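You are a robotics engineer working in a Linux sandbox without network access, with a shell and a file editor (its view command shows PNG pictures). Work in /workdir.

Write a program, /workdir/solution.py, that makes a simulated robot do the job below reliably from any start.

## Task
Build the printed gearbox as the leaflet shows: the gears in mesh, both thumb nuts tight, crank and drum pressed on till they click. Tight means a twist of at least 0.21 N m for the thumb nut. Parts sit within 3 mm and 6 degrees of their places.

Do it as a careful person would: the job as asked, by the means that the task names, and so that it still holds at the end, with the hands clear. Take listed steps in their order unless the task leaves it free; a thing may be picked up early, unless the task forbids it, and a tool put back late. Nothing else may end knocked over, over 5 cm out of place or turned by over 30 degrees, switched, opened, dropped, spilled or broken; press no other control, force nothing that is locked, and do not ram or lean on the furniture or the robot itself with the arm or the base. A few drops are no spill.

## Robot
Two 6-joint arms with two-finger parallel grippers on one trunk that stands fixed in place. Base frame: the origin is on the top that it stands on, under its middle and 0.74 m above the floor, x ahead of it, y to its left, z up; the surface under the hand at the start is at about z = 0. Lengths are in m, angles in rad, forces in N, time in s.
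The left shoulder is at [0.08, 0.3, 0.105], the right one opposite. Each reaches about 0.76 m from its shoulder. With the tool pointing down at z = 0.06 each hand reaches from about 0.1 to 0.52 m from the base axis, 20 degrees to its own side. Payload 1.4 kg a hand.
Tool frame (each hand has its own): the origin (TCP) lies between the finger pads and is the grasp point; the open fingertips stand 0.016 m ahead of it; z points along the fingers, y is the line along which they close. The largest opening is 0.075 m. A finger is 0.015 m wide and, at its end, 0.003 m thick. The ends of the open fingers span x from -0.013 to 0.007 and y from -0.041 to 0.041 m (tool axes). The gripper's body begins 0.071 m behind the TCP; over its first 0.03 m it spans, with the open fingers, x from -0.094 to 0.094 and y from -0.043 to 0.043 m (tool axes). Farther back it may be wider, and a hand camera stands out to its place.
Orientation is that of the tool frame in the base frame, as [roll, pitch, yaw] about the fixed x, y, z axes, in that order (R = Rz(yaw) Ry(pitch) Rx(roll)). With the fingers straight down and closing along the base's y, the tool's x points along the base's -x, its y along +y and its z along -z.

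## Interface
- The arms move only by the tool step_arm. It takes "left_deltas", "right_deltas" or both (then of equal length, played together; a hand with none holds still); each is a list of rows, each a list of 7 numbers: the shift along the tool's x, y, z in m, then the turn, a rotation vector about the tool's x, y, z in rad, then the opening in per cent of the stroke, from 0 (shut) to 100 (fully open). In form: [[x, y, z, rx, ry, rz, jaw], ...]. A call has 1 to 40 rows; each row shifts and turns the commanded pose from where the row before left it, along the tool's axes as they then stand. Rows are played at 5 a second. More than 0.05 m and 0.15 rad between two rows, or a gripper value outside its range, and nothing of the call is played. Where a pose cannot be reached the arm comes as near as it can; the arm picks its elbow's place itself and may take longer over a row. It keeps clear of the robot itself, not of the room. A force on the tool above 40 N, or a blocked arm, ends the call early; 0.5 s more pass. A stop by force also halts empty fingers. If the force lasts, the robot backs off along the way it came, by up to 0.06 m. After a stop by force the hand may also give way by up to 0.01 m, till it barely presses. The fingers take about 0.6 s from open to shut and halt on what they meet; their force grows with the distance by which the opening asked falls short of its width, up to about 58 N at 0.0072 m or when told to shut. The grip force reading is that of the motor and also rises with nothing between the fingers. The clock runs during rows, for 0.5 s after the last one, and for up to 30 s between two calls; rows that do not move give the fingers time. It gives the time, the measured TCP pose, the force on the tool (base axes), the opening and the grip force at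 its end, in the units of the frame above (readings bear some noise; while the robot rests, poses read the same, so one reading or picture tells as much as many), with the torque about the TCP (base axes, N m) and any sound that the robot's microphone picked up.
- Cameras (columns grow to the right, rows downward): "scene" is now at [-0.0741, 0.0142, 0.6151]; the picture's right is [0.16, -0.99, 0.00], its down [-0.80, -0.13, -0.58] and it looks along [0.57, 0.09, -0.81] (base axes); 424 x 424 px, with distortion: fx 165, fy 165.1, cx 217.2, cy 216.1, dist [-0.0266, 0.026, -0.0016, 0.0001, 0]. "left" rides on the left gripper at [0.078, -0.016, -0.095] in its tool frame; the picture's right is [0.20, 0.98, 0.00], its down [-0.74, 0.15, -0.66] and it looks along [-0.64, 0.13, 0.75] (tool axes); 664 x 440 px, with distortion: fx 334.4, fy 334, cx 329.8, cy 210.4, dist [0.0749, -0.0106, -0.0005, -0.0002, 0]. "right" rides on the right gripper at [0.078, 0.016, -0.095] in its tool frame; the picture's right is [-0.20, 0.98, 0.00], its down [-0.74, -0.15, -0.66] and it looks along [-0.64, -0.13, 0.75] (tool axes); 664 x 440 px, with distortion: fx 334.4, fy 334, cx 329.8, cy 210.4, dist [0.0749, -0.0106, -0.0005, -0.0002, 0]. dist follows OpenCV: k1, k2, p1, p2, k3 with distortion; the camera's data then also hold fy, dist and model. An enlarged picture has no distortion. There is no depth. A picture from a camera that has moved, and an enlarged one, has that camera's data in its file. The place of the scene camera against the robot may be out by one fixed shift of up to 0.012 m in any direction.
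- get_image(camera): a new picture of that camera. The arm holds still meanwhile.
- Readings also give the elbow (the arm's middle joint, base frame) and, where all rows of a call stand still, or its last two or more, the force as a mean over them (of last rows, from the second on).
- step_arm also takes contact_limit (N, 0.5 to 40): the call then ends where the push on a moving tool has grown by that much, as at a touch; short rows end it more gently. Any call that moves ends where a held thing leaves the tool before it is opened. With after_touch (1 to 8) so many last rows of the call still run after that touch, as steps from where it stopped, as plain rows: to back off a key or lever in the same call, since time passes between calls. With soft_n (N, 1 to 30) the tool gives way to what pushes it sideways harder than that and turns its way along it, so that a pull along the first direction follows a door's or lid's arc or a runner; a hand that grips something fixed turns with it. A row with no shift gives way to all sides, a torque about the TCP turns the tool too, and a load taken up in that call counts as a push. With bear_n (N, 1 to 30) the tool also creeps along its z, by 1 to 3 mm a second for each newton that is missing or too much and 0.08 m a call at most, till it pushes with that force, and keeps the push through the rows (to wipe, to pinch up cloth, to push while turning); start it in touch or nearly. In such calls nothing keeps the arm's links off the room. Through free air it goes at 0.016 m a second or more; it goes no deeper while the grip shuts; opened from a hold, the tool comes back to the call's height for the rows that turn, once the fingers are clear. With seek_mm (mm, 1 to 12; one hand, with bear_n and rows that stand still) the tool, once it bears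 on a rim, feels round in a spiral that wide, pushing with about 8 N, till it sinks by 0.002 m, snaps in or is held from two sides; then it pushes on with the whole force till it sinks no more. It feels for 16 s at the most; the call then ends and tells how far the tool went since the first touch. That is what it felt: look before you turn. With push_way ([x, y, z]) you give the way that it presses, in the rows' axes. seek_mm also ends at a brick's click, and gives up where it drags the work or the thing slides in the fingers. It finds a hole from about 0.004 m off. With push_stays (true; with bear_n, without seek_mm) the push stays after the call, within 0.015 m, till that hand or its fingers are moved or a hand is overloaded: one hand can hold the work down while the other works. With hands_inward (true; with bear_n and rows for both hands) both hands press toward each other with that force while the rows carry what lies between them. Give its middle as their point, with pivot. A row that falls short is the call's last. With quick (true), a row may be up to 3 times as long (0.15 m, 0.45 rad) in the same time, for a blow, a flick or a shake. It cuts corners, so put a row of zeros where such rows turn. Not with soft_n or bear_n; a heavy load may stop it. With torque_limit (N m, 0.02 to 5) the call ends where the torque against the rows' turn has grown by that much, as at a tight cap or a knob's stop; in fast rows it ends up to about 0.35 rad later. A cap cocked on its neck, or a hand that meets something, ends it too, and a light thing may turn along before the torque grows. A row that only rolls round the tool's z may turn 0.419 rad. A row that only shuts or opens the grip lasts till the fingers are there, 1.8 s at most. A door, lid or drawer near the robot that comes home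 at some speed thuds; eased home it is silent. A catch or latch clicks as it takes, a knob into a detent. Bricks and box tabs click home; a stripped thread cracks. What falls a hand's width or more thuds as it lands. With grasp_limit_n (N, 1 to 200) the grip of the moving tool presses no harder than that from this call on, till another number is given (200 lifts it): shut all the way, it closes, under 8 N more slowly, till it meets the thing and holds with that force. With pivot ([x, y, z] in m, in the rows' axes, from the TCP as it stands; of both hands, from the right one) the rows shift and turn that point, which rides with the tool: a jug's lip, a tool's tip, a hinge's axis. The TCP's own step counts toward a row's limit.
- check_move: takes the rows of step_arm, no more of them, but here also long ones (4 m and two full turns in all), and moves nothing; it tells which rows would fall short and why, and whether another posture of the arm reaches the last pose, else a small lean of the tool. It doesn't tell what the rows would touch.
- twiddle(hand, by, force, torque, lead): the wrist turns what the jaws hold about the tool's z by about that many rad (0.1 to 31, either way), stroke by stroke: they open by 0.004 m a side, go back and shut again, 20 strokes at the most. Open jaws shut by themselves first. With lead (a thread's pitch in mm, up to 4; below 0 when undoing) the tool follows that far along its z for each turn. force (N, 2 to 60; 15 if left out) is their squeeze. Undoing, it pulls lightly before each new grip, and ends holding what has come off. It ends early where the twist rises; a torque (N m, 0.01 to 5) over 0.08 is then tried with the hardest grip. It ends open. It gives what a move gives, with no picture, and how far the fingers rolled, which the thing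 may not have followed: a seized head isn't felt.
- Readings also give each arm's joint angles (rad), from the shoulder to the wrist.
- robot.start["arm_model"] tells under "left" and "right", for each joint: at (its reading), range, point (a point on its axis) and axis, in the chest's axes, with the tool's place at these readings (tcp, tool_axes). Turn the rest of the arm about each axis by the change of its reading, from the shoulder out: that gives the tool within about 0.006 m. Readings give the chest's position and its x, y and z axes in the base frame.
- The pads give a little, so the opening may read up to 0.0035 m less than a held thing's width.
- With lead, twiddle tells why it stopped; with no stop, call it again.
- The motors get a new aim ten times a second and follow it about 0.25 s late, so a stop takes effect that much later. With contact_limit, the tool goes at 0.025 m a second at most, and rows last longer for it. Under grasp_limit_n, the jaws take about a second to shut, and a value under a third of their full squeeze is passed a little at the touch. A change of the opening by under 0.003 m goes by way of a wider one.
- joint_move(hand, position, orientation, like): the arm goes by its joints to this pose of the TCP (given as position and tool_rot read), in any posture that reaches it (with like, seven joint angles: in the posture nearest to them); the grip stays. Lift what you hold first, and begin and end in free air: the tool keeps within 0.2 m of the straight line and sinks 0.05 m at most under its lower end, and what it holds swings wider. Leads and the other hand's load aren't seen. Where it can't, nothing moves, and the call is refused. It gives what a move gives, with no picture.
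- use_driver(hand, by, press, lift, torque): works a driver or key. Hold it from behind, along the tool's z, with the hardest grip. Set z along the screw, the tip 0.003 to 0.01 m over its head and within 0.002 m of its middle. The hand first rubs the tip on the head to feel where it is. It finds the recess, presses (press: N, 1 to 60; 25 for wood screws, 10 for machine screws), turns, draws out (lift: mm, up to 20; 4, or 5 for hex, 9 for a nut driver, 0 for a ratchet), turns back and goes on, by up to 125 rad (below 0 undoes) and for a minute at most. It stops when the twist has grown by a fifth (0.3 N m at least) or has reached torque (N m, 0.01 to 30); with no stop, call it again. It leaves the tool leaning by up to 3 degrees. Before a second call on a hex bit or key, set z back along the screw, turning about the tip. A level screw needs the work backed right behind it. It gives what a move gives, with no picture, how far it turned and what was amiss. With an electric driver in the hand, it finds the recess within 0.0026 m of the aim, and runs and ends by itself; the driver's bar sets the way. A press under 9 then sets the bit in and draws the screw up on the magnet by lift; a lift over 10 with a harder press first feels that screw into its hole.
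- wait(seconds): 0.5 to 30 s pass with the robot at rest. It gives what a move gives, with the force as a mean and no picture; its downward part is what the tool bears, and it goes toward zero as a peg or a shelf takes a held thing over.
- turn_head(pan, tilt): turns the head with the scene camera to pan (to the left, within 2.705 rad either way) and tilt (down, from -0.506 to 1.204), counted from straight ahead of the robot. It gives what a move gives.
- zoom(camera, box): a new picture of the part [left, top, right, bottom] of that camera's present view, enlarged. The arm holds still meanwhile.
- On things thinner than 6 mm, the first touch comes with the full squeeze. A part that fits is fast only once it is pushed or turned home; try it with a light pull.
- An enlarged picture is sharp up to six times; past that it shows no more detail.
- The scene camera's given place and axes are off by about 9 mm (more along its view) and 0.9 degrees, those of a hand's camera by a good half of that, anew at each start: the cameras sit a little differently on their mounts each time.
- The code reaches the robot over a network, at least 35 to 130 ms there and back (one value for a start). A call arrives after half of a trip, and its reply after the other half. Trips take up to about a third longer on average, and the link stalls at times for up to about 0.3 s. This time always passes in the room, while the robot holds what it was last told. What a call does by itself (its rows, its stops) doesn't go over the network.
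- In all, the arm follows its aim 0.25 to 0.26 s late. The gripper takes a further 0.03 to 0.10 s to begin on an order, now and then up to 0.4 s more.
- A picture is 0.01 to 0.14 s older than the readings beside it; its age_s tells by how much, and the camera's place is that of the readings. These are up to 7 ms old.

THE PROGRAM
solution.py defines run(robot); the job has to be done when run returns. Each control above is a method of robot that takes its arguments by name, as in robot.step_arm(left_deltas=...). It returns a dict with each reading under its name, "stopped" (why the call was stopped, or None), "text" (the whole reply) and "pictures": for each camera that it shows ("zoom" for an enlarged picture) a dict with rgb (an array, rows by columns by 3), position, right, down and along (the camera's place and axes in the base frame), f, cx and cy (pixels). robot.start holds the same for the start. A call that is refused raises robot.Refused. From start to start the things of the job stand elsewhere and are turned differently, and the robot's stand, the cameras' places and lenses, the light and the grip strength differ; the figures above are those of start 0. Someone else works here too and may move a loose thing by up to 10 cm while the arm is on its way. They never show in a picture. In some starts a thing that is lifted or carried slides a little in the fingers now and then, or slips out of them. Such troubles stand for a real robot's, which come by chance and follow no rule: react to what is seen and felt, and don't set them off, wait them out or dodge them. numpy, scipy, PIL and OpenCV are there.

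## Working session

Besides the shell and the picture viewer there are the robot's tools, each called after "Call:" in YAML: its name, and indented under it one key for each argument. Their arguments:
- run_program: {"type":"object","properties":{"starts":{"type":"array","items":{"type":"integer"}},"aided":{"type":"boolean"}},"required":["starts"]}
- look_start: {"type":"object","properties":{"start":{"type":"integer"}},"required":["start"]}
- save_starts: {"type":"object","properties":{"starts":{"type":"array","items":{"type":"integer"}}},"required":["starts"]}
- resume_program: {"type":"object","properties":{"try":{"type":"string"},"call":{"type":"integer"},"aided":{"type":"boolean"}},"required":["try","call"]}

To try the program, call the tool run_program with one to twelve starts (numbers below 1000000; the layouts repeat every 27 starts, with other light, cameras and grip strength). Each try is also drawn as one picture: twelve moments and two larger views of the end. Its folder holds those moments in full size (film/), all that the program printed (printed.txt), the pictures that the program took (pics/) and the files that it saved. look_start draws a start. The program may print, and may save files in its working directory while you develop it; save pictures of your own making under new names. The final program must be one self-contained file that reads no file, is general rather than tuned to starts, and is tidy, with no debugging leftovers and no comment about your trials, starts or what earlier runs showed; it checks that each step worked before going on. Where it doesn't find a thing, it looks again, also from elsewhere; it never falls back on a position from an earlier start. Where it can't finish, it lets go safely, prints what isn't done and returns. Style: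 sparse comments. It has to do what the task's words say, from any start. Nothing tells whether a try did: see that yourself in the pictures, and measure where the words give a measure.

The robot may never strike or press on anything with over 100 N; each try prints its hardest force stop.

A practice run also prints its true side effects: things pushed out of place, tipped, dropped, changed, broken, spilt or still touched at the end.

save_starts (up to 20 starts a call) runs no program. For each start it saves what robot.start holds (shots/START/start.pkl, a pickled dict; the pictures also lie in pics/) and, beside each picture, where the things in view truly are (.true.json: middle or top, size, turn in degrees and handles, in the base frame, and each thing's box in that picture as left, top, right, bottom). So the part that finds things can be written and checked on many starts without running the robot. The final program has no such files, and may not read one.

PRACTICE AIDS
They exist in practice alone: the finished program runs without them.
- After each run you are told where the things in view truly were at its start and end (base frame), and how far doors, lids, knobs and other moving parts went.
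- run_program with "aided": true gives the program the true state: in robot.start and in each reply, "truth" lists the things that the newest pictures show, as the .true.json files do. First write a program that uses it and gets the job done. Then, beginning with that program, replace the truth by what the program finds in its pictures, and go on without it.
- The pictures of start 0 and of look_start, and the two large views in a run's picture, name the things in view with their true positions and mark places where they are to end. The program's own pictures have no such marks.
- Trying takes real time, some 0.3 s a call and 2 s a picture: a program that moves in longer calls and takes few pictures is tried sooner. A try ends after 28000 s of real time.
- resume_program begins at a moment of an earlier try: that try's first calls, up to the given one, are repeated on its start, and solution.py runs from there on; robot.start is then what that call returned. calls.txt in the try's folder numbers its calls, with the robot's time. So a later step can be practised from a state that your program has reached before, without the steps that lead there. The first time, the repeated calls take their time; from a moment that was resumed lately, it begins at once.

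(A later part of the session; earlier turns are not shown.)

```bash
cd /workdir && cat src/f_room.py src/g_motion.py src/h_stock.py
```

```text
# Upright cylinders around each part: offset along its x, radius, height.
COLUMNS = {'pillar': [(0, 8, 34)], 'long spacer': [(0, 8, 22)], 'short spacer': [(0, 8, 11)], 'thumb nut': [(0, 14, 14)],
           'winding drum': [(0, 20, 18)], 'crank': [(0, 11, 12), (16, 7, 8), (28, 7, 30)],
           'input pinion': [(0, 15, 10), (0, 8, 44.5), (0, 4.8, 56)], 'double gear': [(0, 27.4, 10), (0, 15, 22)],
           'output gear': [(0, 27.4, 10), (0, 8, 22.2), (0, 4.8, 34)]}


def block(T, half_x, half_y, radius, top, bottom=-1e3, slope=0.):
    """An obstacle: a rounded box that may lean toward its x."""
    return (*T[:2, 3], yaw_of(T), half_x, half_y, radius, top, bottom, slope)


# The camera mast and the arms' feet, with the room that the robot keeps from them.
BODY = [block(flat(28, 0), 0, 0, 27, 700, slope=-.425), block(flat(15, 0), 0, 0, 44, 19),
        *[block(flat(60, y), 34, 97, 0, 57) for y in (-300, 300)]]


def blocks_of(kind, T, margin=0.):
    if kind == 'base':
        return [block(T, 125, 45, margin, 12)] + [block(T @ flat(*SPOTS[k]), 0, 0, 4 + margin, TOPS[k]) for k in SPOTS]
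    if kind == 'cover':
        return [block(T, 118, 28, margin, T[2, 3] + 8)]
    if lean_of(T) > 20 * DEG:
        return [block(pose(middle_of(kind, T)), 0, 0, SHAPES[kind].radius + margin, apply(T, SHAPES[kind].vertices)[:, 2].max())]
    return [block(T @ flat(x, 0), 0, 0, r + margin, T[2, 3] + top) for x, r, top in COLUMNS[kind]]


def clearance(blocks, centres, radii):
    """The least distance from the blocks of each set of balls."""
    blocks, flock = np.array(blocks, np.float32), centres.reshape(-1, 3)
    low, high = flock.min(0), flock.max(0)
    apart = np.linalg.norm(blocks[:, :2] - np.clip(blocks[:, :2], low[:2], high[:2]), axis=1) - blocks[:, 3:6].sum(1)
    x, y, yaw, half_x, half_y, radius, top, bottom, slope = blocks[(apart < 90) & (blocks[:, 6] > low[2] - 90)].T
    X, Y, Z = np.moveaxis(centres.astype(np.float32), -1, 0)[..., None]
    u, v = (X - x) * np.cos(yaw) + (Y - y) * np.sin(yaw) - slope * Z, (Y - y) * np.cos(yaw) - (X - x) * np.sin(yaw)
    side = np.hypot(np.maximum(np.abs(u) - half_x, 0), np.maximum(np.abs(v) - half_y, 0)) - radius
    above = np.maximum(Z - top, bottom - Z)
    distance = np.where((side > 0) & (above > 0), np.hypot(side, above), np.maximum(side, above))
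    return (distance.min(-1, initial=90) - radii).min(-1)


def edge_line(along, out):
    """The line out = a + b * along that most of the points lie on, and which of them do."""
    slopes = np.linspace(-.2, .2, 81)
    offsets = out - slopes[:, None] * along
    votes = (np.abs(offsets[:, :, None] - offsets[:, None]) < 4).sum(2) - 20 * np.abs(slopes)[:, None]
    k, i = np.unravel_index(votes.argmax(), votes.shape)
    on = np.abs(offsets[k] - offsets[k, i]) < 7
    return np.median(offsets[k, on]), slopes[k], on


class Room:
    """The table as the scene camera shows it, the walls, and the leaflet that leans at the back."""
    CELL, CORNER = 4., np.array([-160., -520.])

    def __init__(self, views):
        xs, ys = (self.CORNER[k] + self.CELL * np.arange(n) for k, n in enumerate((280, 340)))
        grid = np.stack([*np.meshgrid(xs, ys, indexing='ij'), np.zeros((len(xs), len(ys)))], -1)
        bare, self.seen = np.zeros((2, *grid.shape[:2]), bool)
        for view in sorted(views, key=lambda v: v.f):
            P = view.pixel(grid)
            bare = np.where(view.usable(P), sample(view.colour('table'), P) > .5, bare)
            self.seen |= view.usable(P)
        bare = cv2.morphologyEx(bare.astype(np.uint8), cv2.MORPH_OPEN, np.ones((3, 3)))
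        labels = cv2.connectedComponents(bare, connectivity=4)[1]
        sizes = np.bincount(labels.ravel(), bare.ravel())
        self.bare = (sizes > .15 * sizes.max())[labels]
        self.space = cv2.distanceTransform(self.bare.astype(np.uint8), cv2.DIST_L2, 3) * self.CELL

        rows = (xs > 100) & self.bare.any(1)
        a, b, _ = edge_line(xs[rows], np.where(self.bare, ys, -1e3).max(1)[rows] + self.CELL / 2)
        self.walls = [block(flat(0, a, 0, np.arctan(b)) @ flat(0, 500), 2e3, 500, 5, 2e3)]
        columns = (ys > -330) & (ys < a + b * 500 - 15) & self.bare.any(0)
        ys, depth = ys[columns], np.where(self.bare.T, xs, -1e3).max(1)[columns] + self.CELL / 2
        far = depth > np.percentile(depth, 92) - 40
        a, b, _ = edge_line(ys[far], depth[far])
        self.walls.append(block(flat(a, 0, 0, -np.arctan(b)) @ flat(500, 0), 500, 2e3, 5, 2e3))
        near = depth < a + b * ys - 40
        if near.sum() > 25:
            a, b, on = edge_line(ys[near], depth[near])
            foot = max(np.split(ys[near][on], np.nonzero(np.diff(ys[near][on]) > 80)[0] + 1), key=len)
            self.walls.append(block(flat(a, 0, 0, -np.arctan(b)) @ flat(100, foot[0] + 215), 100, 225, 5, 280, slope=.42))

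    def allowed(self, points):
        """Which of the points lie where a part could."""
        inside = clearance(self.walls, points[:, None] * (1, 1, 0), 0) > 0 if len(points) else True
        return inside & (points[:, 0] > -110) & (points[:, 1] > -380) & (np.hypot(points[:, 0] - 20, points[:, 1]) > 45)

    def cells(self, space=0.):
        """Points all over the table that had this much bare room around them, and which were in sight."""
        index = np.argwhere(self.space[::5, ::5] >= space) * 5
        points = np.c_[self.CORNER + index * self.CELL, np.zeros(len(index))]
        keep = self.allowed(points)
        return points[keep], self.seen[tuple(index[keep].T)]


# For each part: its width where it is gripped, and the height of the fingertips above its bottom.
GRASPS = {'long spacer': (16, 8), 'short spacer': (16, 2), 'pillar': (16, 17), 'input pinion': (16, 26), 'output gear': (16, 12.5),
          'double gear': (28.3, 12.5), 'thumb nut': (28, 4.5), 'winding drum': (40, 1.5), 'crank': (22, 2), 'cover': (56, 1.5)}
GRASP_YAWS = {'double gear': np.arange(9, 360, 36), 'crank': [0, 150, 165, 180, 195, 210], 'cover': [0, 180]}
YAWS = np.arange(0, 360, 12) * DEG
TILTS = np.array([0, 8, -10, 16, -20, 24, -30, 32, -38, 40, 48]) * DEG
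PAD = np.array([1., 0., 9.])
SALUTE, TUCK = np.array([[0, -35, 85, 62, 90, 0], [0, -15, 100, 80, 90, 0]]) * DEG
HIGH = 74.


class Trouble(Exception):
    """A step that has to be tried afresh."""


class NoWay(Trouble):
    """A move that was given up before it began."""


class Part:
    def __init__(self, kind, T, spot=None):
        self.kind, self.T, self.spot = kind, T, spot


def grasps(kind, tilt):
    """Poses of the tool in the part's frame."""
    R = tool_down(np.array(GRASP_YAWS[kind])[:, None] * DEG if kind in GRASP_YAWS else YAWS[:, None], tilt)
    return pose(UP * (GRASPS[kind][1] + 7 * np.cos(tilt) + 6 * abs(np.sin(tilt))) - R @ PAD, R)


class Mover:
    """Knows where things are, and moves one arm at a time among them."""

    def __init__(self, robot):
        self.robot, self.calibration = robot, Calibration()
        self.head = Head(robot, self.calibration)
        self.arms = [Arm(robot, hand, self.calibration) for hand in ('left', 'right')]
        self.room, self.loose, self.built, self.shunned = None, [], [], []

    @property
    def base(self):
        return self.calibration.base

    def obstacles(self, arm, without=None):
        other = self.arms[arm is self.arms[0]]
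        centres, radii = other.balls(SALUTE * (0, 1, 1, 1, 1, 1), 75)
        blocks = [block(pose(c), 0, 0, r + 5, c[2] + r, c[2] - r) for c, r in zip(centres, radii - 8) if r > 12]
        blocks += [block(flat(*other.chain.foot), 0, 0, 57, 125), *BODY, *self.room.walls, *blocks_of('base', self.base)]
        for part in self.built:
            blocks += blocks_of(part.kind, self.base @ part.T) * (part is not without)
        for part in self.loose:
            blocks += blocks_of(part.kind, part.T, 2) * (part is not without)
        return blocks

    @staticmethod
    def leeway(arm, q, blocks, gap=None):
        centres, radii = arm.balls(q, gap)
        hand = len(radii) - sum(map(len, arm.limbs))
        turret = clearance([block(flat(*arm.chain.foot), 0, 0, 58, 125)], centres[..., :hand, :], radii[:hand])
        return np.min([clearance(blocks, centres, radii), turret, (centres[..., 2] - radii)[..., radii > 1.5].min(-1) - 7], 0)

    def costs(self, arm, ways, blocks, gap):
        """How awkward each way (a few poses of the tool) is; infinite where it cannot be gone."""
        q = arm.chain.solve(ways)
        margin, cost = arm.margin(q).min(1), np.full(len(q), np.inf)
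        ok = margin > .025
        if ok.any():
            leeway = self.leeway(arm, q[ok], blocks, gap).min(1)
            cost[ok] = np.where(leeway > .5, 8 * np.exp(-np.abs(leeway) / 3) + np.exp(-np.abs(leeway) / 15), np.inf)
            cost[ok] += 3 * np.exp(-margin[ok] / .06) + .08 * q[ok, 0, 5] ** 2 + 2 * (q[ok, 0, 4] - np.pi / 2) ** 2
        for culprit, T in self.shunned:
            apart = np.linalg.norm((ways[:, 0] - T)[:, :3] * (1, 1, 1, 1 / 80), axis=(1, 2))
            cost += 4 * np.exp(-(apart / .35) ** 2) * (culprit is arm)
        return cost

    @staticmethod
    def in_view(arm, poses, points):
        """Which points the hand's camera has before it, clear of the fingers, from each pose."""
        cameras = poses @ arm.eye
        X = (points - cameras[..., None, :3, 3]) @ cameras[..., :3, :3]
        return (np.abs(X[..., 0]) < .9 * X[..., 2]) & (X[..., 1] > -.58 * X[..., 2]) & (X[..., 1] < .25 * X[..., 2]) & (X[..., 2] < 420)

    def view_of_base(self, arm, poses):
        return self.in_view(arm, poses, apply(self.base, box(np.linspace(-125, 125, 7), (-45, 0, 45), [12]))).mean(-1)

    @staticmethod
    def lowest(arm, q):
        centres, radii = arm.balls(q)
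        return (centres[..., 2] - radii).min(-1)

    def rise(self, arm, q, blocks):
        """Joint angles from q up to where the hand passes over everything on the table."""
        T, lack = arm.chain.forward(q), HIGH - self.lowest(arm, q)
        if lack < 1:
            return q[None]
        out, best = np.r_[unit(T[:2, 3] - arm.chain.foot), 0], (-np.inf, q[None])
        for tilt, back in ((0, 0), (8, 0), (16, 0), (0, 30), (8, 30), (25, 10), (16, 50), (-10, 0), (0, -30), (-15, -30)):
            top = pose(T[:3, 3] + lack * UP - back * out, rot(np.cross(out, UP) * tilt * DEG) @ T[:3, :3])
            if arm.margin(arm.chain.solve(top)) > 0:
                path = arm.chain.solve(between(T, shifted(top, UP * (HIGH - self.lowest(arm, arm.chain.solve(top)))), 6))
                if arm.margin(path[1:]).min() > .02:
                    leeway = self.leeway(arm, path, blocks)
                    if leeway.min() > min(leeway[0] - .5, 12):
                        return path
                    best = max(best, (leeway[1:].min(), path), key=lambda b: b[0])
        return best[1]

    def travel(self, arm, goal, then=()):
        """Takes the hand over everything to a pose or to joint angles, if it can go on from there to the
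        poses in then. The other arm makes way first."""
        other = self.arms[arm is self.arms[0]]
        if goal is not SALUTE and np.abs(other.q - SALUTE).max() > .25:
            self.travel(other, SALUTE)
        arm.regain()
        blocks = self.obstacles(arm)
        up, down = (self.rise(arm, q, blocks) for q in (arm.q, arm.chain.solve(goal) if goal.ndim == 2 else goal))
        a, b = up[-1], down[-1]
        tucked = [np.r_[q[0], TUCK[1:5], q[5]] for q in (a, b)]
        routes, arrival = [], [*down[::-1][1:], *map(arm.chain.solve, then)]
        for stops in ([], tucked[:1], tucked[1:], tucked, [TUCK], [tucked[0], TUCK, tucked[1]]):
            stops = [a, *stops, b]
            path = np.vstack([np.linspace(p, q, 14) for p, q in zip(stops, stops[1:])])
            leeway = np.minimum(self.leeway(arm, path, blocks), 2 * (self.lowest(arm, path) - min(HIGH, *self.lowest(arm, path[[0, -1]])) + 15))
            if leeway.min() > min(leeway[0] - 2, -3):
                routes.append((max(min(leeway[0] - 2, leeway[-1] - 2, 15) - leeway.min(), 0), stops, path[::len(path) // 20 + 1]))
        for lack, stops, samples in sorted(routes, key=lambda route: route[0]):
            barred = self.barred(arm, [*up[1:], *samples, b, *arrival])
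            if not barred:
                log('  travel', arm.name, 'stops', len(stops), 'lack', float(lack))  #DEV
                return arm.follow(np.vstack([up[1:-1], stops, down[::-1][1:]]))
            if barred <= len(arrival) + 1:
                break
        self.shunned.append((arm, [arm.chain.forward(b), *then][-1]))
        raise NoWay('there is no free way')

    def barred(self, arm, path):
        """How many of the last joint angles of a path the robot's own body keeps the arm from."""
        rows = arm.rows(arm.chain.forward(np.array([q - arm.error(q) for q in path[-40:]])))[0]
        try:
            text = self.robot.check_move(**{arm.name + '_deltas': rows})['text']
        except self.robot.Refused as refusal:
            log('  check refused', refusal)  #DEV
            return 0
        if 'every row' not in text: log('  check', len(rows), text[:200])  #DEV
        first = re.search(r'row (\d+): the arm would meet', text)
        return len(rows) + 1 - int(first[1]) if first else 0


# The leaflet's order: the part, its pin or post, and the height of its seat.
STEPS = [('long spacer', 'D', 12), ('short spacer', 'C', 12), ('input pinion', 'A', 12), ('double gear', 'B', 12),
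         ('double gear', 'C', 23), ('short spacer', 'B', 34), ('output gear', 'D', 34), *[('pillar', post, 12) for post in POSTS],
         ('cover', None, 46), ('thumb nut', 'threaded 1', 54), ('thumb nut', 'threaded 2', 54), ('crank', 'A', 56), ('winding drum', 'D', 56)]
TILES = [(300, 130), (60, 130), (540, 130), (300, -190), (300, 450), (60, -190), (60, 450), (540, -190), (540, 450)]


def shade(kind):
    """A rough solid of a part that only hides what lies behind it."""
    if kind == 'cover':
        return SHAPES[kind].solids
    return [(rod(r + .7, 0, top + .5, x=x, n=14), COLOUR[kind], None) for x, r, top in COLUMNS[kind]]


class Surveyor(Mover):
    """Finds the base and the loose parts."""
    stale = False

    def scan(self):
        views = [self.head.look()] + [self.head.look((*tile, 0), 215) for tile in TILES]
        for arm in self.arms:
            centres, radii = arm.balls(arm.q, 75)
            for view in views:
                view.hide_balls(centres, radii * .9 + 3)
        return views

    def spot_base(self, views):
        for view in views[1:]:
            fit = find_base(view, self.room.allowed)
            if fit:
                self.calibration.set_base(fit.T)
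                self.head.learn(view, fit, True)
                log('base from afar', pz(self.base), truth('base'))  #DEV
                return
        raise Trouble('the base is not to be seen')

    def begin(self):
        for arm in self.arms:
            arm.follow([TUCK, SALUTE])
        views = self.scan()
        self.room = Room(views)
        self.spot_base(views)
        for arm in self.arms[::-1]:
            self.calibrate(arm)
        for view in views:
            view.camera = self.head.camera
        self.room = Room(views)
        self.take_stock(views[1:])
        self.search()

    def survey(self):
        """Looks the whole table over afresh."""
        for arm in self.arms:
            self.travel(arm, SALUTE)
        views = self.scan()
        if self.calibration.cover[-1, -1] > 25:
            self.spot_base(views)
        self.loose = [part for part in self.loose if not any(view.usable(view.pixel(middle_of(part.kind, part.T))) for view in views)]
        self.take_stock(views[1:])
        self.stale = False
        self.search()

    def missing(self):
        kinds = [step[0] for step in STEPS]
        for part in self.built + self.loose + [arm.held for arm in self.arms if arm.held]:
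            kinds.remove(part.kind)
        return kinds

    def beside_base(self, points):
        return self.room.allowed(points) & (np.abs(apply(inv(self.base), points)[:, :2]) > (125, 45)).any(1)

    def take_stock(self, views):
        known = [(2, part.kind, part.T) for part in self.loose]
        for quality, kind, T in distinct(known + [s for view in views for s in find_parts(view, sorted(set(self.missing())), self.beside_base)])[len(known):]:
            if kind in self.missing():
                self.loose.append(Part(kind, T))
                log('  stock', kind, quality, pz(T), truth(kind, middle_of(kind, T)))  #DEV

    def search(self):
        """Looks with the hands' cameras for what is missing, first where the scene camera does not see."""
        cells, seen = self.room.cells()
        need = np.where(seen, 1., 8.)
        for _ in range(10):
            if not self.missing():
                return
            log('search for', self.missing())  #DEV
            choices = []
            for arm in self.arms:
                poses = np.array([pose((*arm.chain.foot, 170) + rot(UP * bearing) @ (radius, 0, 0), tool_down(bearing + yaw, tilt))
                                  for bearing in np.arange(-135, 136, 22.5) * DEG for radius in (130, 200, 280, 350) for yaw in (-1.5, 0, 1.5) for tilt in (0, -.4)])
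                q = arm.chain.solve(poses)
                ok = arm.margin(q) > .05
                ok[ok] = self.leeway(arm, q[ok], self.obstacles(arm)) > 20
                choices += [(covered @ need, arm, T, covered) for T, covered in zip(poses[ok], self.in_view(arm, poses[ok], cells))]
            _, arm, T, covered = max(choices, key=lambda choice: choice[0])
            need[covered] *= .1
            try:
                self.travel(arm, T)
            except Trouble:
                continue
            view = arm.look()
            view.hide_balls(*[a[-19:-6] for a in arm.balls(arm.q)])
            snap('search', view)  #DEV
            self.take_stock([view])

    def calibrate(self, arm):
        """Looks at the base from a few poses, the first of them well clear of everything."""
        for height, along, roll in ((175, 0, 0), (125, -50, .9), (115, 50, -.9)):
            poses = np.array([pose(apply(self.base, (along + u, v, height)), tool_down(yaw, tilt))
                              for u in (-40, 0, 40) for v in (-110, -55, 0, 55, 110) for yaw in YAWS for tilt in (0, .25, .5)])
            blocks = self.obstacles(arm)
            q = arm.chain.solve(poses)
            poses, q = poses[arm.margin(q) > .12], q[arm.margin(q) > .12]
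            cost = np.exp((min(height - 100, 50) - self.leeway(arm, q, blocks)) / 10) * .3 - 2 * self.view_of_base(arm, poses)
            cost += (q[:, 5] - roll) ** 2 + 1.5 * (1 + poses[:, 2, 2]) + np.linalg.norm(poses[:, :3, 3] - apply(self.base, (along, 0, height)), axis=1) / 150
            self.travel(arm, poses[cost.argmin()])
            view = arm.look()
            if height == 175:
                arm.find_fingers(view)
            self.sight_base(arm, view)

    def sight_base(self, arm, view):
        """The base's pose as this view shows it."""
        shape = Shape(SHAPES['base'].solids + [(apply(part.T, v), *rest) for part in self.built for v, *rest in shade(part.kind)], BASE_LINES)
        for part in self.loose:
            view.hide([v for v, *_ in shade(part.kind)], part.T, 4)
        if arm.held:
            view.hide(SHAPES[arm.held.kind].hulls, arm.T @ arm.held.T, 4)
        self.calibration.loosen_base(.05, .15)
        for attempt in range(2):
            sigma = 1.5 * arm.doubt(self.base, True) + (.3, .3, .3, 1, 1, 1)
            fit = fit_plate(view, shape, self.base, sigma)
            log('  base', arm.name, 'sigma', sigma, 'share', fit.share, 'support', fit.support, 'n', int(fit.count), 'miss', twist(inv(self.base) @ fit.T) / np.repeat([DEG, 1], 3))  #DEV
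            snap('base', view, fit)  #DEV
            if fit.share > .45 and fit.support > .25 and fit.count > 50:
                return arm.learn(view, fit, True)
            self.calibration.loosen_base(3, 10)
        self.stale = True
        raise Trouble('the base is not where it was')

    def sight_part(self, arm, part):
        """Finds a loose part from close by; tells how far from its known place it was."""
        kind, before = part.kind, part.T
        for guess in (before, None):
            if guess is None:
                others = [(2, other.kind, other.T) for other in self.loose if other is not part]
                sights = distinct(others + find_parts(arm.look(), [kind], self.beside_base))[len(others):]
                if not sights:
                    break
                guess = sights[0][2]
            view = arm.look(middle_of(kind, guess), SHAPES[kind].radius + 28)
            if kind == 'cover':
                fit = fit_plate(view, SHAPES[kind], guess, (1.2, 1.2, 5, 15, 15, 3))
                score = fit.support * 1.4
            else:
                score, T = glimpse(view, kind, guess @ flat(0, 0, 0, np.array([-12, 0, 12] if kind in TURNS else [0]) * DEG), 22)
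                fit = locate(view, kind, T, (1.2, 1.2, 10, 5, 5, 2.5), 4)
            snap(kind, view, fit)  #DEV
            log('  sight', kind, 'score', float(score), 'share', fit.share, 'moved', fit.T[:3, 3] - part.T[:3, 3], pz(fit.T), truth(kind, middle_of(kind, fit.T)))  #DEV
            if score > .35 and fit.share > .55:
                part.T = upright(arm.learn(view, fit))
                return np.linalg.norm((part.T - before)[:2, 3])
        self.loose.remove(part)
        self.stale = True
        raise Trouble(f'the {kind} is not where it was')
```

```bash
cd /workdir && cat src/i_job.py dev/z_dev.py build.py dev/x7.py dev/x12.py dev/sn.py dev/lib.py
```

```text
WHEELS, PINION_PHASE = ('double gear', 'output gear'), {'input pinion': 0., 'double gear': 9 * DEG}
RELAY = 5.


def entry_height(kind, spot):
    """Where the bottom of a part first meets what it goes on."""
    return 68 if kind in ('cover', 'crank', 'winding drum') else TOPS[spot]


class Job(Surveyor):
    def seat_poses(self, kind, spot, height):
        spins = np.array([0, np.pi]) if kind == 'cover' else YAWS
        if kind in WHEELS:
            # A gap of the wheel has to face a tooth of the pinion that drives it.
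            driver = [part for part in self.built if part.kind in PINION_PHASE][-1]
            spins = (9 + 18 * np.arange(20)) * DEG - (yaw_of(driver.T) + PINION_PHASE[driver.kind]) / 2
        return self.base @ flat(*SPOTS.get(spot, (0, 0)), height, spins)

    def pick_costs(self, arm, part, tilt):
        """Ways down to a part, each as the grasp and two poses above it, and their costs."""
        G = part.T @ grasps(part.kind, tilt)
        top = SHAPES[part.kind].vertices[:, 2].max() - GRASPS[part.kind][1]
        ways = np.stack([G @ flat(0, 0, -back) for back in (0, top / 2 + 4, top + 22)], 1)
        return ways, self.costs(arm, ways, self.obstacles(arm, part), min(GRASPS[part.kind][0] + 18, 75))

    def place_costs(self, arm, grasp, kind, spot, height):
        seats = self.seat_poses(kind, spot, height)
        lift = entry_height(kind, spot) - height + 11
        ways = np.stack([shifted(seats @ grasp, UP * up) for up in (3.5, lift / 2, lift)], 1)
        cost = self.costs(arm, ways, self.obstacles(arm), GRASPS[kind][0] + 8) + 2 * (1 - self.view_of_base(arm, ways[:, 2])) ** 2
        return seats, ways, cost + np.exp((np.arccos(-grasp[2, 2]) / DEG - 26) / 4)

    def fetch(self, kind, spot, height):
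        """Picks up the part of this kind that is easiest to bring to its seat; gives the arm that holds it."""
        best = np.inf,
        for tilt in TILTS:
            for arm in self.arms * int(5 * tilt ** 2 < best[0]):
                onward = min(self.place_costs(arm, grasps(kind, tilt)[0], kind, spot, height)[2].min(), RELAY) + 5 * tilt ** 2
                for part in self.loose:
                    if part.kind == kind and onward < best[0]:
                        ways, costs = self.pick_costs(arm, part, tilt)
                        best = min(best, (costs.min() + onward, arm, part, tilt, ways[costs.argmin()]), key=lambda plan: plan[0])
        if best[0] == np.inf:
            self.stale = True
            raise Trouble(f'no {kind} is in reach')
        log('STEP', kind, spot, best[1].name, 'cost', float(best[0]), 'tilt', best[3] / DEG, pz(best[2].T))  #DEV
        self.pick(*best[1:])
        return best[1]

    def pick(self, arm, part, tilt, way):
        width = GRASPS[part.kind][0]
        arm.opening = min(width + 18, 75)
        self.travel(arm, way[-1], way[:1])
        for look in range(5):
            moved = self.sight_part(arm, part)
            if moved > 25:
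                raise Trouble(f'the {part.kind} has been moved')
            ways, costs = self.pick_costs(arm, part, tilt)
            costs += 2 * np.linalg.norm(ways[:, 0, :3, 0] - arm.T[:3, 0], axis=1)
            grasp, near, hover = ways[costs.argmin()]
            if costs.min() > 12:
                self.shunned.append((arm, way[0]))
                raise Trouble(f'the {part.kind} is out of reach')
            if look and moved < 2.5:
                break
            arm.line(hover @ flat(0, 0, 10), speed=15)
        arm.line(near, grasp, speed=10)
        arm.settle(grasp, PAD)
        log('  grasp miss', apply(inv(grasp), apply(arm.T, PAD)) - PAD)  #DEV
        arm.grip(0)
        log('  gap', float(arm.gap), 'of', width)  #DEV
        if not width - 5 < arm.gap < width + 3:
            arm.grip(min(width + 18, 75))
            arm.line(hover, speed=15)
            self.shunned.append((arm, grasp))
            raise Trouble(f'the fingers missed the {part.kind}')
        self.loose.remove(part)
        H = inv(arm.T) @ part.T
        arm.held = Part(part.kind, shifted(H, (0, -apply(H, UP * GRASPS[part.kind][1])[1], 0)))
        arm.line(shifted(arm.T, UP * 4), hover, speed=15)

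    def sight_held(self, arm):
        part = arm.held
        T = arm.T @ part.T
        view = arm.look(middle_of(part.kind, T), SHAPES[part.kind].radius + 10)
        if part.kind == 'cover':
            fit = fit_plate(view, SHAPES['cover'], arm.T @ part.T, (2, 3, 1, 3, 1.5, 2))
        else:
            fit = locate(view, part.kind, arm.T @ part.T, (2, 2, 8, 2, 2, 2), 3)
        snap('held', view, fit)  #DEV
        log('  held', part.kind, 'share', fit.share, 'n', int(fit.count), 'support', fit.support, 'moved', twist(inv(T) @ fit.T) / np.repeat([DEG, 1], 3), 'sd', np.sqrt(np.diag(fit.cover)) / np.repeat([DEG, 1], 3), truth(part.kind, middle_of(part.kind, fit.T)))  #DEV
        if fit.share < .4:
            raise Trouble(f'the {part.kind} is not well held')
        part.T = inv(arm.T) @ fit.T

    def set_down(self, arm, spot, height):
        """Puts the held part on a free patch of the table from where it can be brought to its seat."""
        kind, grasp, blocks = arm.held.kind, inv(arm.held.T), self.obstacles(arm)
        cells = self.room.cells(SHAPES[kind].radius + 12)[0]
        room = clearance(blocks, cells[:, None] + 4 * UP, SHAPES[kind].radius)
        ease = np.min([((np.linalg.norm(cells[:, :2] - other.chain.foot, axis=1) - 290) / 90) ** 2 +
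                       min(self.place_costs(other, grasps(kind, 0)[0], kind, spot, height)[2].min(), RELAY) for other in self.arms], 0)
        ease += np.where(room > 12, 4 * np.exp(-room / 20), np.inf)
        best = np.argsort(ease)[:16]
        rests = np.concatenate([flat(*cell[:2], 0, YAWS[::2]) for cell in cells[best]])
        ways = np.stack([shifted(rests @ grasp, UP * lift) for lift in (0, 35)], 1)
        costs = self.costs(arm, ways, blocks, GRASPS[kind][0] + 8) + np.repeat(ease[best], len(YAWS[::2]))
        if costs.min() == np.inf:
            raise Trouble(f'there is no room for the {kind}')
        rest = rests[costs.argmin()]
        log('SET DOWN', kind, pz(rest), 'cost', float(costs.min()))  #DEV
        self.travel(arm, ways[costs.argmin(), 1], ways[costs.argmin(), :1])
        self.sight_held(arm)
        goal = rest @ inv(arm.held.T)
        arm.line(shifted(goal, UP * 8), speed=10)
        arm.line(shifted(goal, UP * -1.5), speed=6, free=False)
        self.loose.append(Part(kind, rest))
        arm.grip(GRASPS[kind][0] + 18)
        arm.line(arm.T @ flat(0, 0, -35), speed=15, free=False)

    def place(self, arm, kind, spot, height):
        seats, ways, costs = self.place_costs(arm, inv(arm.held.T), kind, spot, height)
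        if costs.min() > RELAY + 1:
            self.set_down(arm, spot, height)
            return False
        seat, lift, way = inv(self.base) @ seats[costs.argmin()], entry_height(kind, spot) - height, ways[costs.argmin()]
        lookout = way[2]
        if kind == 'cover':
            sides = np.array([[shifted(way[2], self.base[:3, 1] * side)] for side in (-60, 60)])
            lookout = sides[self.costs(arm, sides, self.obstacles(arm), None).argmin(), 0]
        self.travel(arm, lookout, way[:1])
        for attempt in range(3):
            self.sight_held(arm)
            goal = self.sight_base(arm, arm.look()) @ seat @ inv(arm.held.T)
            tip = arm.held.T[:3, 3]
            arm.line(shifted(goal, UP * (lift + 6)), speed=10)
            log('  first', apply(arm.T, tip) - apply(goal, tip), rotvec(arm.T[:3, :3] @ goal[:3, :3].T) / DEG)  #DEV
            arm.line(shifted(goal, UP * (lift + 2.5)), speed=10)
            arm.settle(shifted(goal, UP * (lift + 2.5)), tip, .7, 3)
            log('  over', apply(arm.T, tip) - apply(goal, tip), rotvec(arm.T[:3, :3] @ goal[:3, :3].T) / DEG)  #DEV
            if DEV.get('stop') == kind:  #DEV
                DEV['place'] = arm, goal, lift, tip, seat; return True  #DEV
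            if self.lower(arm, goal, lift, tip):
                break
            arm.line(shifted(goal, UP * (lift + 10)), speed=10, free=False)
            arm.regain()
            if kind == 'cover':
                arm.line(lookout, speed=15)
        else:
            self.shunned.append((arm, way[0]))
            raise Trouble(f'the {kind} does not go on')
        arm.grip(GRASPS[kind][0] + 8)
        self.built.append(Part(kind, seat, spot))
        arm.line(shifted(goal, UP * (lift + 10)), speed=15, free=False)
        arm.regain()
        view = arm.look()
        T = self.sight_base(arm, view) @ seat
        fit = locate(view, kind, T, (1, 1, 10, 1, 1, 5), 4)
        snap('seated', view, fit)  #DEV
        if PERIOD.get(kind) and fit.share > .4:
            self.built[-1].T = seat @ flat(0, 0, 0, yaw_of(inv(T) @ fit.T))
        log('  seated', kind, 'share', fit.share, 'off', twist(inv(T) @ fit.T) / np.repeat([DEG, 1], 3), truth(kind, middle_of(kind, T)))  #DEV
        return True

    def lower(self, arm, goal, lift, tip):
        """Lets the held part down from just over its pin; feels for the hole if it lands on the rim."""
        above = lambda: (apply(arm.T, tip) - apply(goal, tip))[2]
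        for level in [lift - 4, *np.linspace(lift - 4, 0, int(lift / 18) + 2)[1:-1], -1.5]:
            if above() > level + 2:
                arm.line(shifted(goal, UP * level), speed=6, free=False)
                log('  lower', float(level), apply(arm.T, tip) - apply(goal, tip), 'F', arm.force)  #DEV
                if above() > max(level, 0) + (2 if level == lift - 4 else 3):
                    arm.bear(8, seek_mm=4)
                    log('  seek', apply(arm.T, tip) - apply(goal, tip), 'F', arm.force)  #DEV
                    break
        return above() < 2.5

    def holder(self):
        """The arm that has a part in its fingers, if any."""
        for arm in self.arms:
            if arm.held and arm.gap < GRASPS[arm.held.kind][0] * .4:
                arm.held, self.stale = None, True
        return next((arm for arm in self.arms if arm.held), None)

    def fit(self, kind, spot, height):
        count, patience = len(self.built), 40
        while patience > 0:
            try:
                patience -= 1
                arm = self.holder()
                if self.stale:
                    self.survey()
                if len(self.built) > count or self.place(arm or self.fetch(kind, spot, height), kind, spot, height):
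                    return
            except (Trouble, Stopped) as trouble:
                reason, patience = trouble, patience - (0 if isinstance(trouble, NoWay) else 4)
                log('TROUBLE', repr(trouble))  #DEV
        raise Trouble(reason)
import time, pickle, os, sys, traceback
np.set_printoptions(precision=1, suppress=True, linewidth=220)
LOG = open('log.txt', 'w')
DEV = dict(t=0., calls=0, pics=0, truth=[], start=time.time())
def log(*a):
    print('[%d %.0fs]' % (DEV['calls'], DEV['t']), *['%.2f' % x if isinstance(x, (float, np.floating)) else x for x in a], file=LOG, flush=True)
def keep(name, obj):
    os.makedirs('keep', exist_ok=True)
    pickle.dump(obj, open('keep/%03d_%s.pkl' % (DEV['calls'], name), 'wb'))
def pz(T):
    return '(%.1f %.1f %.1f yaw %.1f lean %.1f)' % (*T[:3, 3], yaw_of(T) / DEG, lean_of(T) / DEG)
def show(view, fits, scale=1, crop=None, gamma=.7):
    im = cv2.resize((255*(view.rgb/255.)**gamma).astype(np.uint8), None, fx=scale, fy=scale, interpolation=cv2.INTER_CUBIC)
    b = cv2.resize(view.blind, im.shape[1::-1]) > 0; im[b] = im[b] * .7 + np.array([50, 0, 0])
    for f in fits:
        if not hasattr(f, 'X'): continue
        P = view.project(apply(f.M, f.X)) if hasattr(f, 'M') else view.pixel(apply(f.T, f.X))
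        for p, m, w, c in zip(P, f.miss, f.weight, f.colour):
            col = (255, 0, 0) if abs(m) > 1.2 or w < .2 else (0, 255, 255) if c >= 0 else (255, 255, 0)
            x, y = np.round((p + .5) * scale - .5).astype(int); im[max(y,0):max(y + 2, 0), max(x,0):max(x + 2, 0)] = col
    return im
def snap(name, view, *fits):
    os.makedirs('snap', exist_ok=True)
    cv2.imwrite('snap/%03d_%s.jpg' % (DEV['calls'], name.replace(' ', '_')), show(view, [f for f in fits if f is not None])[..., ::-1], [1, 90])
class Spy:
    def __init__(s, robot):
        s.robot, s.start, s.Refused = robot, robot.start, robot.Refused
        DEV['truth'] = robot.start.get('truth', [])
    def __getattr__(s, name):
        def call(**kw):
            r = getattr(s.robot, name)(**kw)
            DEV['calls'] += 1; DEV['t'] = r.get('t', DEV['t']); DEV['reply'] = r
            if r.get('truth'): DEV['truth'] = r['truth']
            if r.get('pictures'):
                os.makedirs('raw', exist_ok=True)
                p = dict(list(r['pictures'].values())[0]); p['rgb'] = cv2.imencode('.png', p['rgb'])[1]
                pickle.dump({**r, 'pictures': p}, open('raw/%03d.pkl' % DEV['calls'], 'wb'))
            extra = [l for l in r['text'].split('\n') if l and not l.startswith(('t:', 'left_', 'right_', 'chest', 'head', 'left joints allow', 'right joints allow', 'stops so far'))]
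            if name not in ('zoom', 'check_move') and (extra or r.get('stopped')):
                log('   <', name, {k: v for k, v in kw.items() if 'deltas' not in k}, r.get('stopped'), ' / '.join(extra)[:600])
            return r
        return call
def truth(kind, near=None):
    name = {'base': 'gearbox base', 'cover': 'gearbox cover'}.get(kind, kind)
    c = [t for t in DEV['truth'] if t['name'] == name]
    if not c: return 'no truth'
    t = min(c, key=lambda t: 0 if near is None else np.linalg.norm(np.array(t['centre']) * 1e3 - near))
    d = np.array(t['centre']) * 1e3
    return 'truth %s%s yaw %s tilt %s' % (d, '' if near is None else ' err %s' % (near - d), t.get('yaw'), t.get('tilt'))

class JobPickler(pickle.Pickler):
    def persistent_id(s, o):
        if isinstance(o, Spy): return 'spy'
        if isinstance(o, type) and globals().get(o.__name__) is o and o.__module__ == __name__: return o.__name__
def keep_job(job, name='job'):
    os.makedirs('keep', exist_ok=True)
    for c in [job.head, *job.arms]:
        c.lens = {k: (np.broadcast_to(np.uint8(0), v.shape) if k == 'rgb' else v) for k, v in c.lens.items()}
    JobPickler(open('keep/%03d_%s.pkl' % (DEV['calls'], name), 'wb')).dump(job)
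def load_job(spy, run, call, name='job'):
    import glob
    class U(pickle.Unpickler):
        def persistent_load(s, k): return spy if k == 'spy' else globals()[k]
    DEV['calls'] = call
    return U(open(glob.glob('/workdir/runs/%s/keep/%03d_%s.pkl' % (run, call, name))[0], 'rb')).load()
"""build.py [final | dev/file.py ...] -> solution.py"""
import sys, glob, re
src = ''.join(open(f).read() for f in sorted(glob.glob('/workdir/src/[a-y]_*.py')))
if sys.argv[1:] == ['final']:
    src = ''.join(l for l in src.splitlines(True) if not l.rstrip().endswith('#DEV'))
else:
    src += '\n\n' + open('/workdir/dev/z_dev.py').read() + ''.join('\n\n' + open(f).read() for f in sys.argv[1:])
open('/workdir/solution.py', 'w').write(src)
compile(src, 'solution.py', 'exec')
print(src.count('\n'), 'lines')
def run(robot):
    job = Job(Spy(robot))
    try:
        job.begin()
        keep_job(job)
        for step in STEPS[:12]:
            job.fit(*step)
            keep_job(job)
    except Exception:
        log(traceback.format_exc())
    keep('moves', DEV['moves'])
    log('real', time.time() - DEV['start'])
def run(robot):
    job = load_job(Spy(robot), '024_start7', 381)
    try:
        arm, goal, lift, tip, seat = job.over
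        arm = job.arms[0]; was = arm.reading; arm.read(robot.start); log('drift', twist(inv(was) @ arm.reading))
        def st(name):
            log(name, apply(arm.T, tip) - apply(goal, tip), 'q', arm.angles / DEG, 'F', arm.force, 'Tz %.2f' % arm.torque[2], 'gap', float(arm.gap), [t for t in DEV['truth'] if t['name'] in ('thumb nut', 'gearbox base')][:2].__repr__()[:0], truth('thumb nut', apply(goal, tip) + 7 * UP), truth('base'))
        arm.bear(6); st('bear')
        snap('a', arm.look())
        for k in range(4):
            r = arm.read(job.robot.twiddle(hand='left', by=6.3, force=15, torque=.25, lead=1.25)); 
            log(r['text'].replace('\n', ' / ')[:1200] if k == 0 else '')
            snap('b', arm.look()); st('twiddle')
    except Exception:
        log(traceback.format_exc())
    log('real', time.time() - DEV['start'])
"""sn.py run cols scale pattern..."""
import sys,glob,cv2
sys.path.insert(0,'/workdir/dev')
from shots import mont
run=glob.glob('/workdir/runs/'+sys.argv[1])[0]; fs=[f for p in sys.argv[4:] for f in sorted(glob.glob(f'{run}/snap/{p}.jpg'))]
mont([(f.split('/')[-1][:-4],cv2.imread(f)[...,::-1].copy()) for f in fs],'/workdir/pics/a.png',int(sys.argv[2]),float(sys.argv[3])); print(len(fs))
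import os, glob
os.environ['OMP_NUM_THREADS']='1'; os.environ['OPENBLAS_NUM_THREADS']='1'
for _f in sorted(glob.glob('/workdir/src/[a-y]_*.py')): exec(compile(open(_f).read(), _f, 'exec'))
from shots import load, pic, mont
import pickle, time, sys
np.set_printoptions(precision=2, suppress=True, linewidth=200)
RUNS=['007_start1','007_start6','007_start8','008_start3','008_start12','008_start13','008_start16']
def show(view, fits, scale=1, crop=None, gamma=.7):
    im = cv2.resize((255*(view.rgb/255.)**gamma).astype(np.uint8), None, fx=scale, fy=scale, interpolation=cv2.INTER_CUBIC)
    b = cv2.resize(view.blind, im.shape[1::-1]) > 0; im[b] = im[b] * .7 + np.array([50, 0, 0])
    allp=[]
    for f in fits:
        if not hasattr(f, 'X'): continue
        P = view.pixel(apply(f.T, f.X)); allp.append(P)
        for p, m, w, c in zip(P, f.miss, f.weight, f.colour):
            col = (255, 0, 0) if abs(m) > 1.2 or w < .2 else (0, 255, 255) if c >= 0 else (255, 255, 0)
            x, y = np.round((p + .5) * scale - .5).astype(int); im[max(y,0):y + 2, max(x,0):x + 2] = col
    if crop and allp:
        P = np.vstack(allp) * scale; c = (P.min(0) + P.max(0)) / 2
        im = cv2.getRectSubPix(im, (crop, crop), (float(int(c[0])), float(int(c[1]))))
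    return im
def undist(p):
    if 'dist' not in p: return p
    K=np.array([[p['f'],0,p['cx']],[0,p['fy'],p['cy']],[0,0,1]]);K2=K.copy();K2[1,1]=p['f']
    q={k:v for k,v in p.items() if k!='dist'}; q['rgb']=cv2.undistort(p['rgb'],K,np.array(p['dist'],float),None,K2); return q
def raw(run, n):
    r = pickle.load(open(f'/workdir/runs/{run}/raw/{n:03d}.pkl', 'rb')); p = r['pictures']; p['rgb'] = cv2.imdecode(p['rgb'], 1); r['pictures'] = {'zoom': p}; return r
def load_job(run, call=None):
    class R: start=pickle.load(open('/workdir/shots/0/start.pkl','rb'))
    class U(pickle.Unpickler):
        def persistent_load(s, k): return R if k == 'spy' else globals()[k]
    fs=sorted(glob.glob(f'/workdir/runs/{run}/keep/*_job.pkl')); ns=[int(f.split('/')[-1][:3]) for f in fs]
    k=max([i for i,n in enumerate(ns) if call is None or n<=call] or [0])
    return U(open(fs[k],'rb')).load()
def hand_view(job, run, n, name):
    p=raw(run,n)['pictures']['zoom']; arm=job.arms[name=='right']
    q=arm.chain.solve(camera_of(p)@inv(arm.mount)); arm.angles=q; arm.slack=0*q; v=View(p,arm.table); v.camera=arm.camera
    return arm,v
def log(*a): pass
def snap(*a): pass
def truth(*a): return ''
def pz(T): return '(%.1f %.1f %.1f yaw %.1f lean %.1f)' % (*T[:3, 3], yaw_of(T) / DEG, lean_of(T) / DEG)
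DEV={}
```

```bash
cd /workdir && ls runs | tail -12; ls runs/024_start7/keep runs/023_start7/keep runs/021_start7/keep; cat dev/x11.py; cut -c1-230 runs/024_start7/log.txt | tail -45; cut -c1-900 runs/025_start7/log.txt
```

```text
017_start4
018_start1
019_start0
019_start4
020_start1
021_start0
021_start4
021_start7
022_start0
023_start0
024_start7
025_start7
runs/021_start7/keep:
032_job.pkl
063_job.pkl
088_job.pkl
113_job.pkl
134_job.pkl
155_job.pkl
182_job.pkl
206_job.pkl
233_job.pkl
257_job.pkl
280_job.pkl
324_job.pkl
509_moves.pkl

runs/024_start7/keep:
356_job.pkl
381_job.pkl
def run(robot):
    job = load_job(Spy(robot), '021_start7', 324)
    for a in job.arms: a.adrift = False
    try:
        job.fit(*STEPS[11]); keep_job(job)
        DEV['stop'] = 'thumb nut'
        job.fit(*STEPS[12]); job.over = DEV['place']; keep_job(job)
    except Exception:
        log(traceback.format_exc())
    log('real', time.time() - DEV['start'])
[349 472s]   first [ 0.7 -0.8 28.8] [-0.1  0.1  0.3]
[350 473s]    < step_arm {} None stops so far: 2, the hardest at 47 N
[350 473s]   over [-0.4  0.4 23.8] [ 0.   0.2 -0.1]
[351 474s]    < step_arm {} None stops so far: 2, the hardest at 47 N
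[351 474s]   lower 18.00 [-1.2  0.2 18.2] F [ 0.3 -0.8  2.1]
[352 475s]    < step_arm {} None stops so far: 2, the hardest at 47 N
[352 475s]   lower 9.00 [-0.7  1.7  9.1] F [-0.9  0.4  0.2]
[353 477s]    < step_arm {} None stops so far: 2, the hardest at 47 N
[353 477s]   lower -1.50 [-1.9  1.3 -1. ] F [ 0.4  1.  -0.7]
[354 478s]    < step_arm {} None stops so far: 2, the hardest at 47 N
[355 479s]    < step_arm {} None stops so far: 2, the hardest at 47 N
[356 479s]   base left sigma [0.4 0.4 0.5 1.8 1.8 1.4] share 0.97 support 0.53 n 205 miss [ 0.4 -0.  -0.   0.9  1.1  0.2]
[356 479s]   seated cover share 0.57 off [ 0.2 -0.2 -0.   0.1  0.  -0.5] truth [333.  57.  49.] err [ 5.1 10.5  1.2] yaw -88.0 tilt 1
[356 479s] STEP thumb nut threaded 1 left cost 1.56 tilt 16.00 (242.4 -156.8 0.0 yaw 2.3 lean 0.0)
[357 479s]   travel left stops 2 lack 0.00
[358 484s]    < step_arm {} None stops so far: 2, the hardest at 47 N
[359 484s]   sight thumb nut score 0.00 share 0.01 moved [-0.   0.1 -0. ] (242.4 -156.7 -0.0 yaw 2.4 lean 0.0) truth [ 296. -120.    7.] err [-53.6 -36.7  -0. ] yaw -1.0 tilt 0
[361 484s]   sight thumb nut score 0.95 share 0.78 moved [67.7 41.1  3.6] (310.1 -115.6 3.6 yaw 24.2 lean 1.1) truth [ 296. -120.    7.] err [14.1  4.5  3.6] yaw -1.0 tilt 0
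[361 484s] TROUBLE Trouble('the thumb nut has been moved')
[361 484s] STEP thumb nut threaded 1 left cost 1.43 tilt 8.00 (309.7 -114.8 2.8 yaw 24.3 lean 0.0)
[362 484s]   travel left stops 2 lack 0.00
[363 488s]    < step_arm {} None stops so far: 2, the hardest at 47 N
[364 488s]   sight thumb nut score 0.93 share 0.86 moved [-4.6  0.5 -3. ] (305.1 -114.4 -0.2 yaw 44.0 lean 0.4) truth [ 296. -120.    7.] err [ 9.1  5.7 -0.2] yaw -1.0 tilt 0
[365 489s]    < step_arm {} None stops so far: 2, the hardest at 47 N
[366 489s]   sight thumb nut score 0.93 share 0.83 moved [ 3.  -0.3  1.2] (308.1 -114.7 1.1 yaw 44.1 lean 0.6) truth [ 296. -120.    7.] err [12.1  5.4  1.1] yaw -1.0 tilt 0
[367 491s]    < step_arm {} None stops so far: 2, the hardest at 47 N
[368 491s]   sight thumb nut score 0.94 share 0.84 moved [-0.5  0.6 -1.2] (307.6 -114.0 -0.3 yaw 44.2 lean 0.4) truth [ 296. -120.    7.] err [11.6  6.  -0.3] yaw -1.0 tilt 0
[369 493s]    < step_arm {} None stops so far: 2, the hardest at 47 N
[370 494s]    < step_arm {} None stops so far: 2, the hardest at 47 N
[371 495s]    < step_arm {} None stops so far: 2, the hardest at 47 N
[372 497s]    < step_arm {} None stops so far: 2, the hardest at 47 N
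[373 498s]    < step_arm {} None stops so far: 2, the hardest at 47 N
[373 498s]   grasp miss [-0.2  0.5 -1.3]
[374 499s]    < step_arm {} None stops so far: 2, the hardest at 47 N
[374 499s]   gap 26.40 of 28
[375 501s]    < step_arm {} None stops so far: 2, the hardest at 47 N
[376 501s]   travel left stops 2 lack 0.00
[377 504s]    < step_arm {} None stops so far: 2, the hardest at 47 N
[378 504s]   held thumb nut share 0.77 n 185 support 0.30 moved [-0.2  0.6  0.2  0.3 -0.4 -0.9] sd [0.3 0.4 0.2 0.1 0.2 0.2] truth [312. 162.  83.] err [-1.1 11.3 -0. ] yaw 26.0 tilt 1
[379 504s]   base left sigma [0.4 0.4 0.5 1.8 1.9 1.5] share 0.69 support 0.48 n 217 miss [ 0.2  0.2  0.  -1.1 -0.1 -0.9]
[380 506s]    < step_arm {} None stops so far: 2, the hardest at 47 N
[380 506s]   first [ 0.7 -0.3 18.8] [ 0. -0. -0.]
[381 508s]    < step_arm {} None stops so far: 2, the hardest at 47 N
[381 508s]   over [-0.2  0.2 14.6] [ 0.1  0.  -0.1]
[381 508s] real 476.71
[381 0s] drift [-0.   0.   0.   0.5 -0.5  0.5]
[382 509s] bear [ 0.3  0.5 12.2] q [ 31.3   4.1 105.9  58.8  90.1 -11.9] F [ 1.7 -0.6  0.6] Tz -0.01 gap 26.50  truth [315. 161.  76.] err [ -3.9  11.8 -15.6] yaw 25.0 tilt 1 truth [334.  58.  33.] yaw -88.0 tilt 0
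[384 534s]    < twiddle {'hand': 'left', 'by': 6.3, 'force': 15, 'torque': 0.25, 'lead': 1.25} the grip shut on nothing fingers rolled: 1.571 / strokes: 2 / stopped: the grip shut on nothing
[384 534s] t: 533.6 / left_position: [0.3216, 0.1551, 0.0982] / left_tool_rot: [-2.91, 0.031, -2.276] / left_wrist_force: [0.5, -0.9, 0.2] / left_mean force: [-0.01, -0.12, -0.09] / left_torque: [0.0, -0.02, 0.01] / left_finger_gap: 0.0001 / left_gripper_force: 41.0 / left_joint angles: [0.339, -0.051, 0.0, 2.002, 0.962, 1.518, 1.208] / left_elbow: [0.0677, 0.2969, 0.3721] / right_position: [0.2776, -0.3054, 0.3795] / right_tool_rot: [-3.081, 1.125, -3.089] / right_wrist_force: [0.8, 0.0, -0.4] / right_mean force: [-0.03, 0.19, -0.2] / right_torque: [-0.01, 0.0, -0.01] / right_finger_gap: 0.0243 / right_gripper_force: 0.1 / right_joint angles: [-0.026, -0.613, 0.0, 1.497, 1.129, 1.56, -0.033] / right_elbow: [-0.0721, -0.2973, 0.32] / chest position: [-0.0001, -0.0001, 0.1049] / chest axes: [[1.0, 0.0, 0.0], [0.0, 1.0, 0.0], [0.0, 0.0, 1.0]] / head pan, tilt: [0.012, 1.066] / stops so far
[385 534s] twiddle [ 8.4 -7.  13.8] q [ 19.4  -2.9 114.7  55.2  87.   69.3] F [ 0.5 -0.9  0.2] Tz 0.01 gap 0.10  truth [313. 162.  68.] err [-1.9 10.8 -7.6] yaw -61.0 tilt 0 truth [334.  58.  33.] yaw -88.0 tilt 0
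[386 536s]    < twiddle {'hand': 'left', 'by': 6.3, 'force': 15, 'torque': 0.25, 'lead': 1.25} the jaws are shut, and hold nothing fingers rolled: 0.0 / strokes: 0 / stopped: the jaws are shut, and hold nothing
[386 536s] 
[387 536s] twiddle [ 8.4 -7.  13.8] q [ 19.4  -2.9 114.7  55.2  87.   69.3] F [ 0.5 -0.7  0.4] Tz -0.04 gap 0.10  truth [313. 162.  68.] err [-1.9 10.8 -7.6] yaw -61.0 tilt 0 truth [334.  58.  33.] yaw -88.0 tilt 0
[388 538s]    < twiddle {'hand': 'left', 'by': 6.3, 'force': 15, 'torque': 0.25, 'lead': 1.25} the jaws are shut, and hold nothing fingers rolled: 0.0 / strokes: 0 / stopped: the jaws are shut, and hold nothing
[388 538s] 
[389 538s] twiddle [ 8.4 -7.  13.8] q [ 19.4  -2.9 114.7  55.2  87.   69.3] F [0.8 0.3 0.2] Tz 0.01 gap 0.10  truth [313. 162.  68.] err [-1.9 10.8 -7.6] yaw -61.0 tilt 0 truth [334.  58.  33.] yaw -88.0 tilt 0
[390 540s]    < twiddle {'hand': 'left', 'by': 6.3, 'force': 15, 'torque': 0.25, 'lead': 1.25} the jaws are shut, and hold nothing fingers rolled: 0.0 / strokes: 0 / stopped: the jaws are shut, and hold nothing
[390 540s] 
[391 540s] twiddle [ 8.4 -7.  13.8] q [ 19.4  -3.  114.7  55.2  87.   69.3] F [-0.4 -0.6 -0.8] Tz 0.03 gap 0.10  truth [313. 162.  68.] err [-1.9 10.8 -7.6] yaw -61.0 tilt 0 truth [334.  58.  33.] yaw -88.0 tilt 0
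[391 540s] real 111.36ls: cannot access 'runs/023_start7/keep': No such file or directory
```

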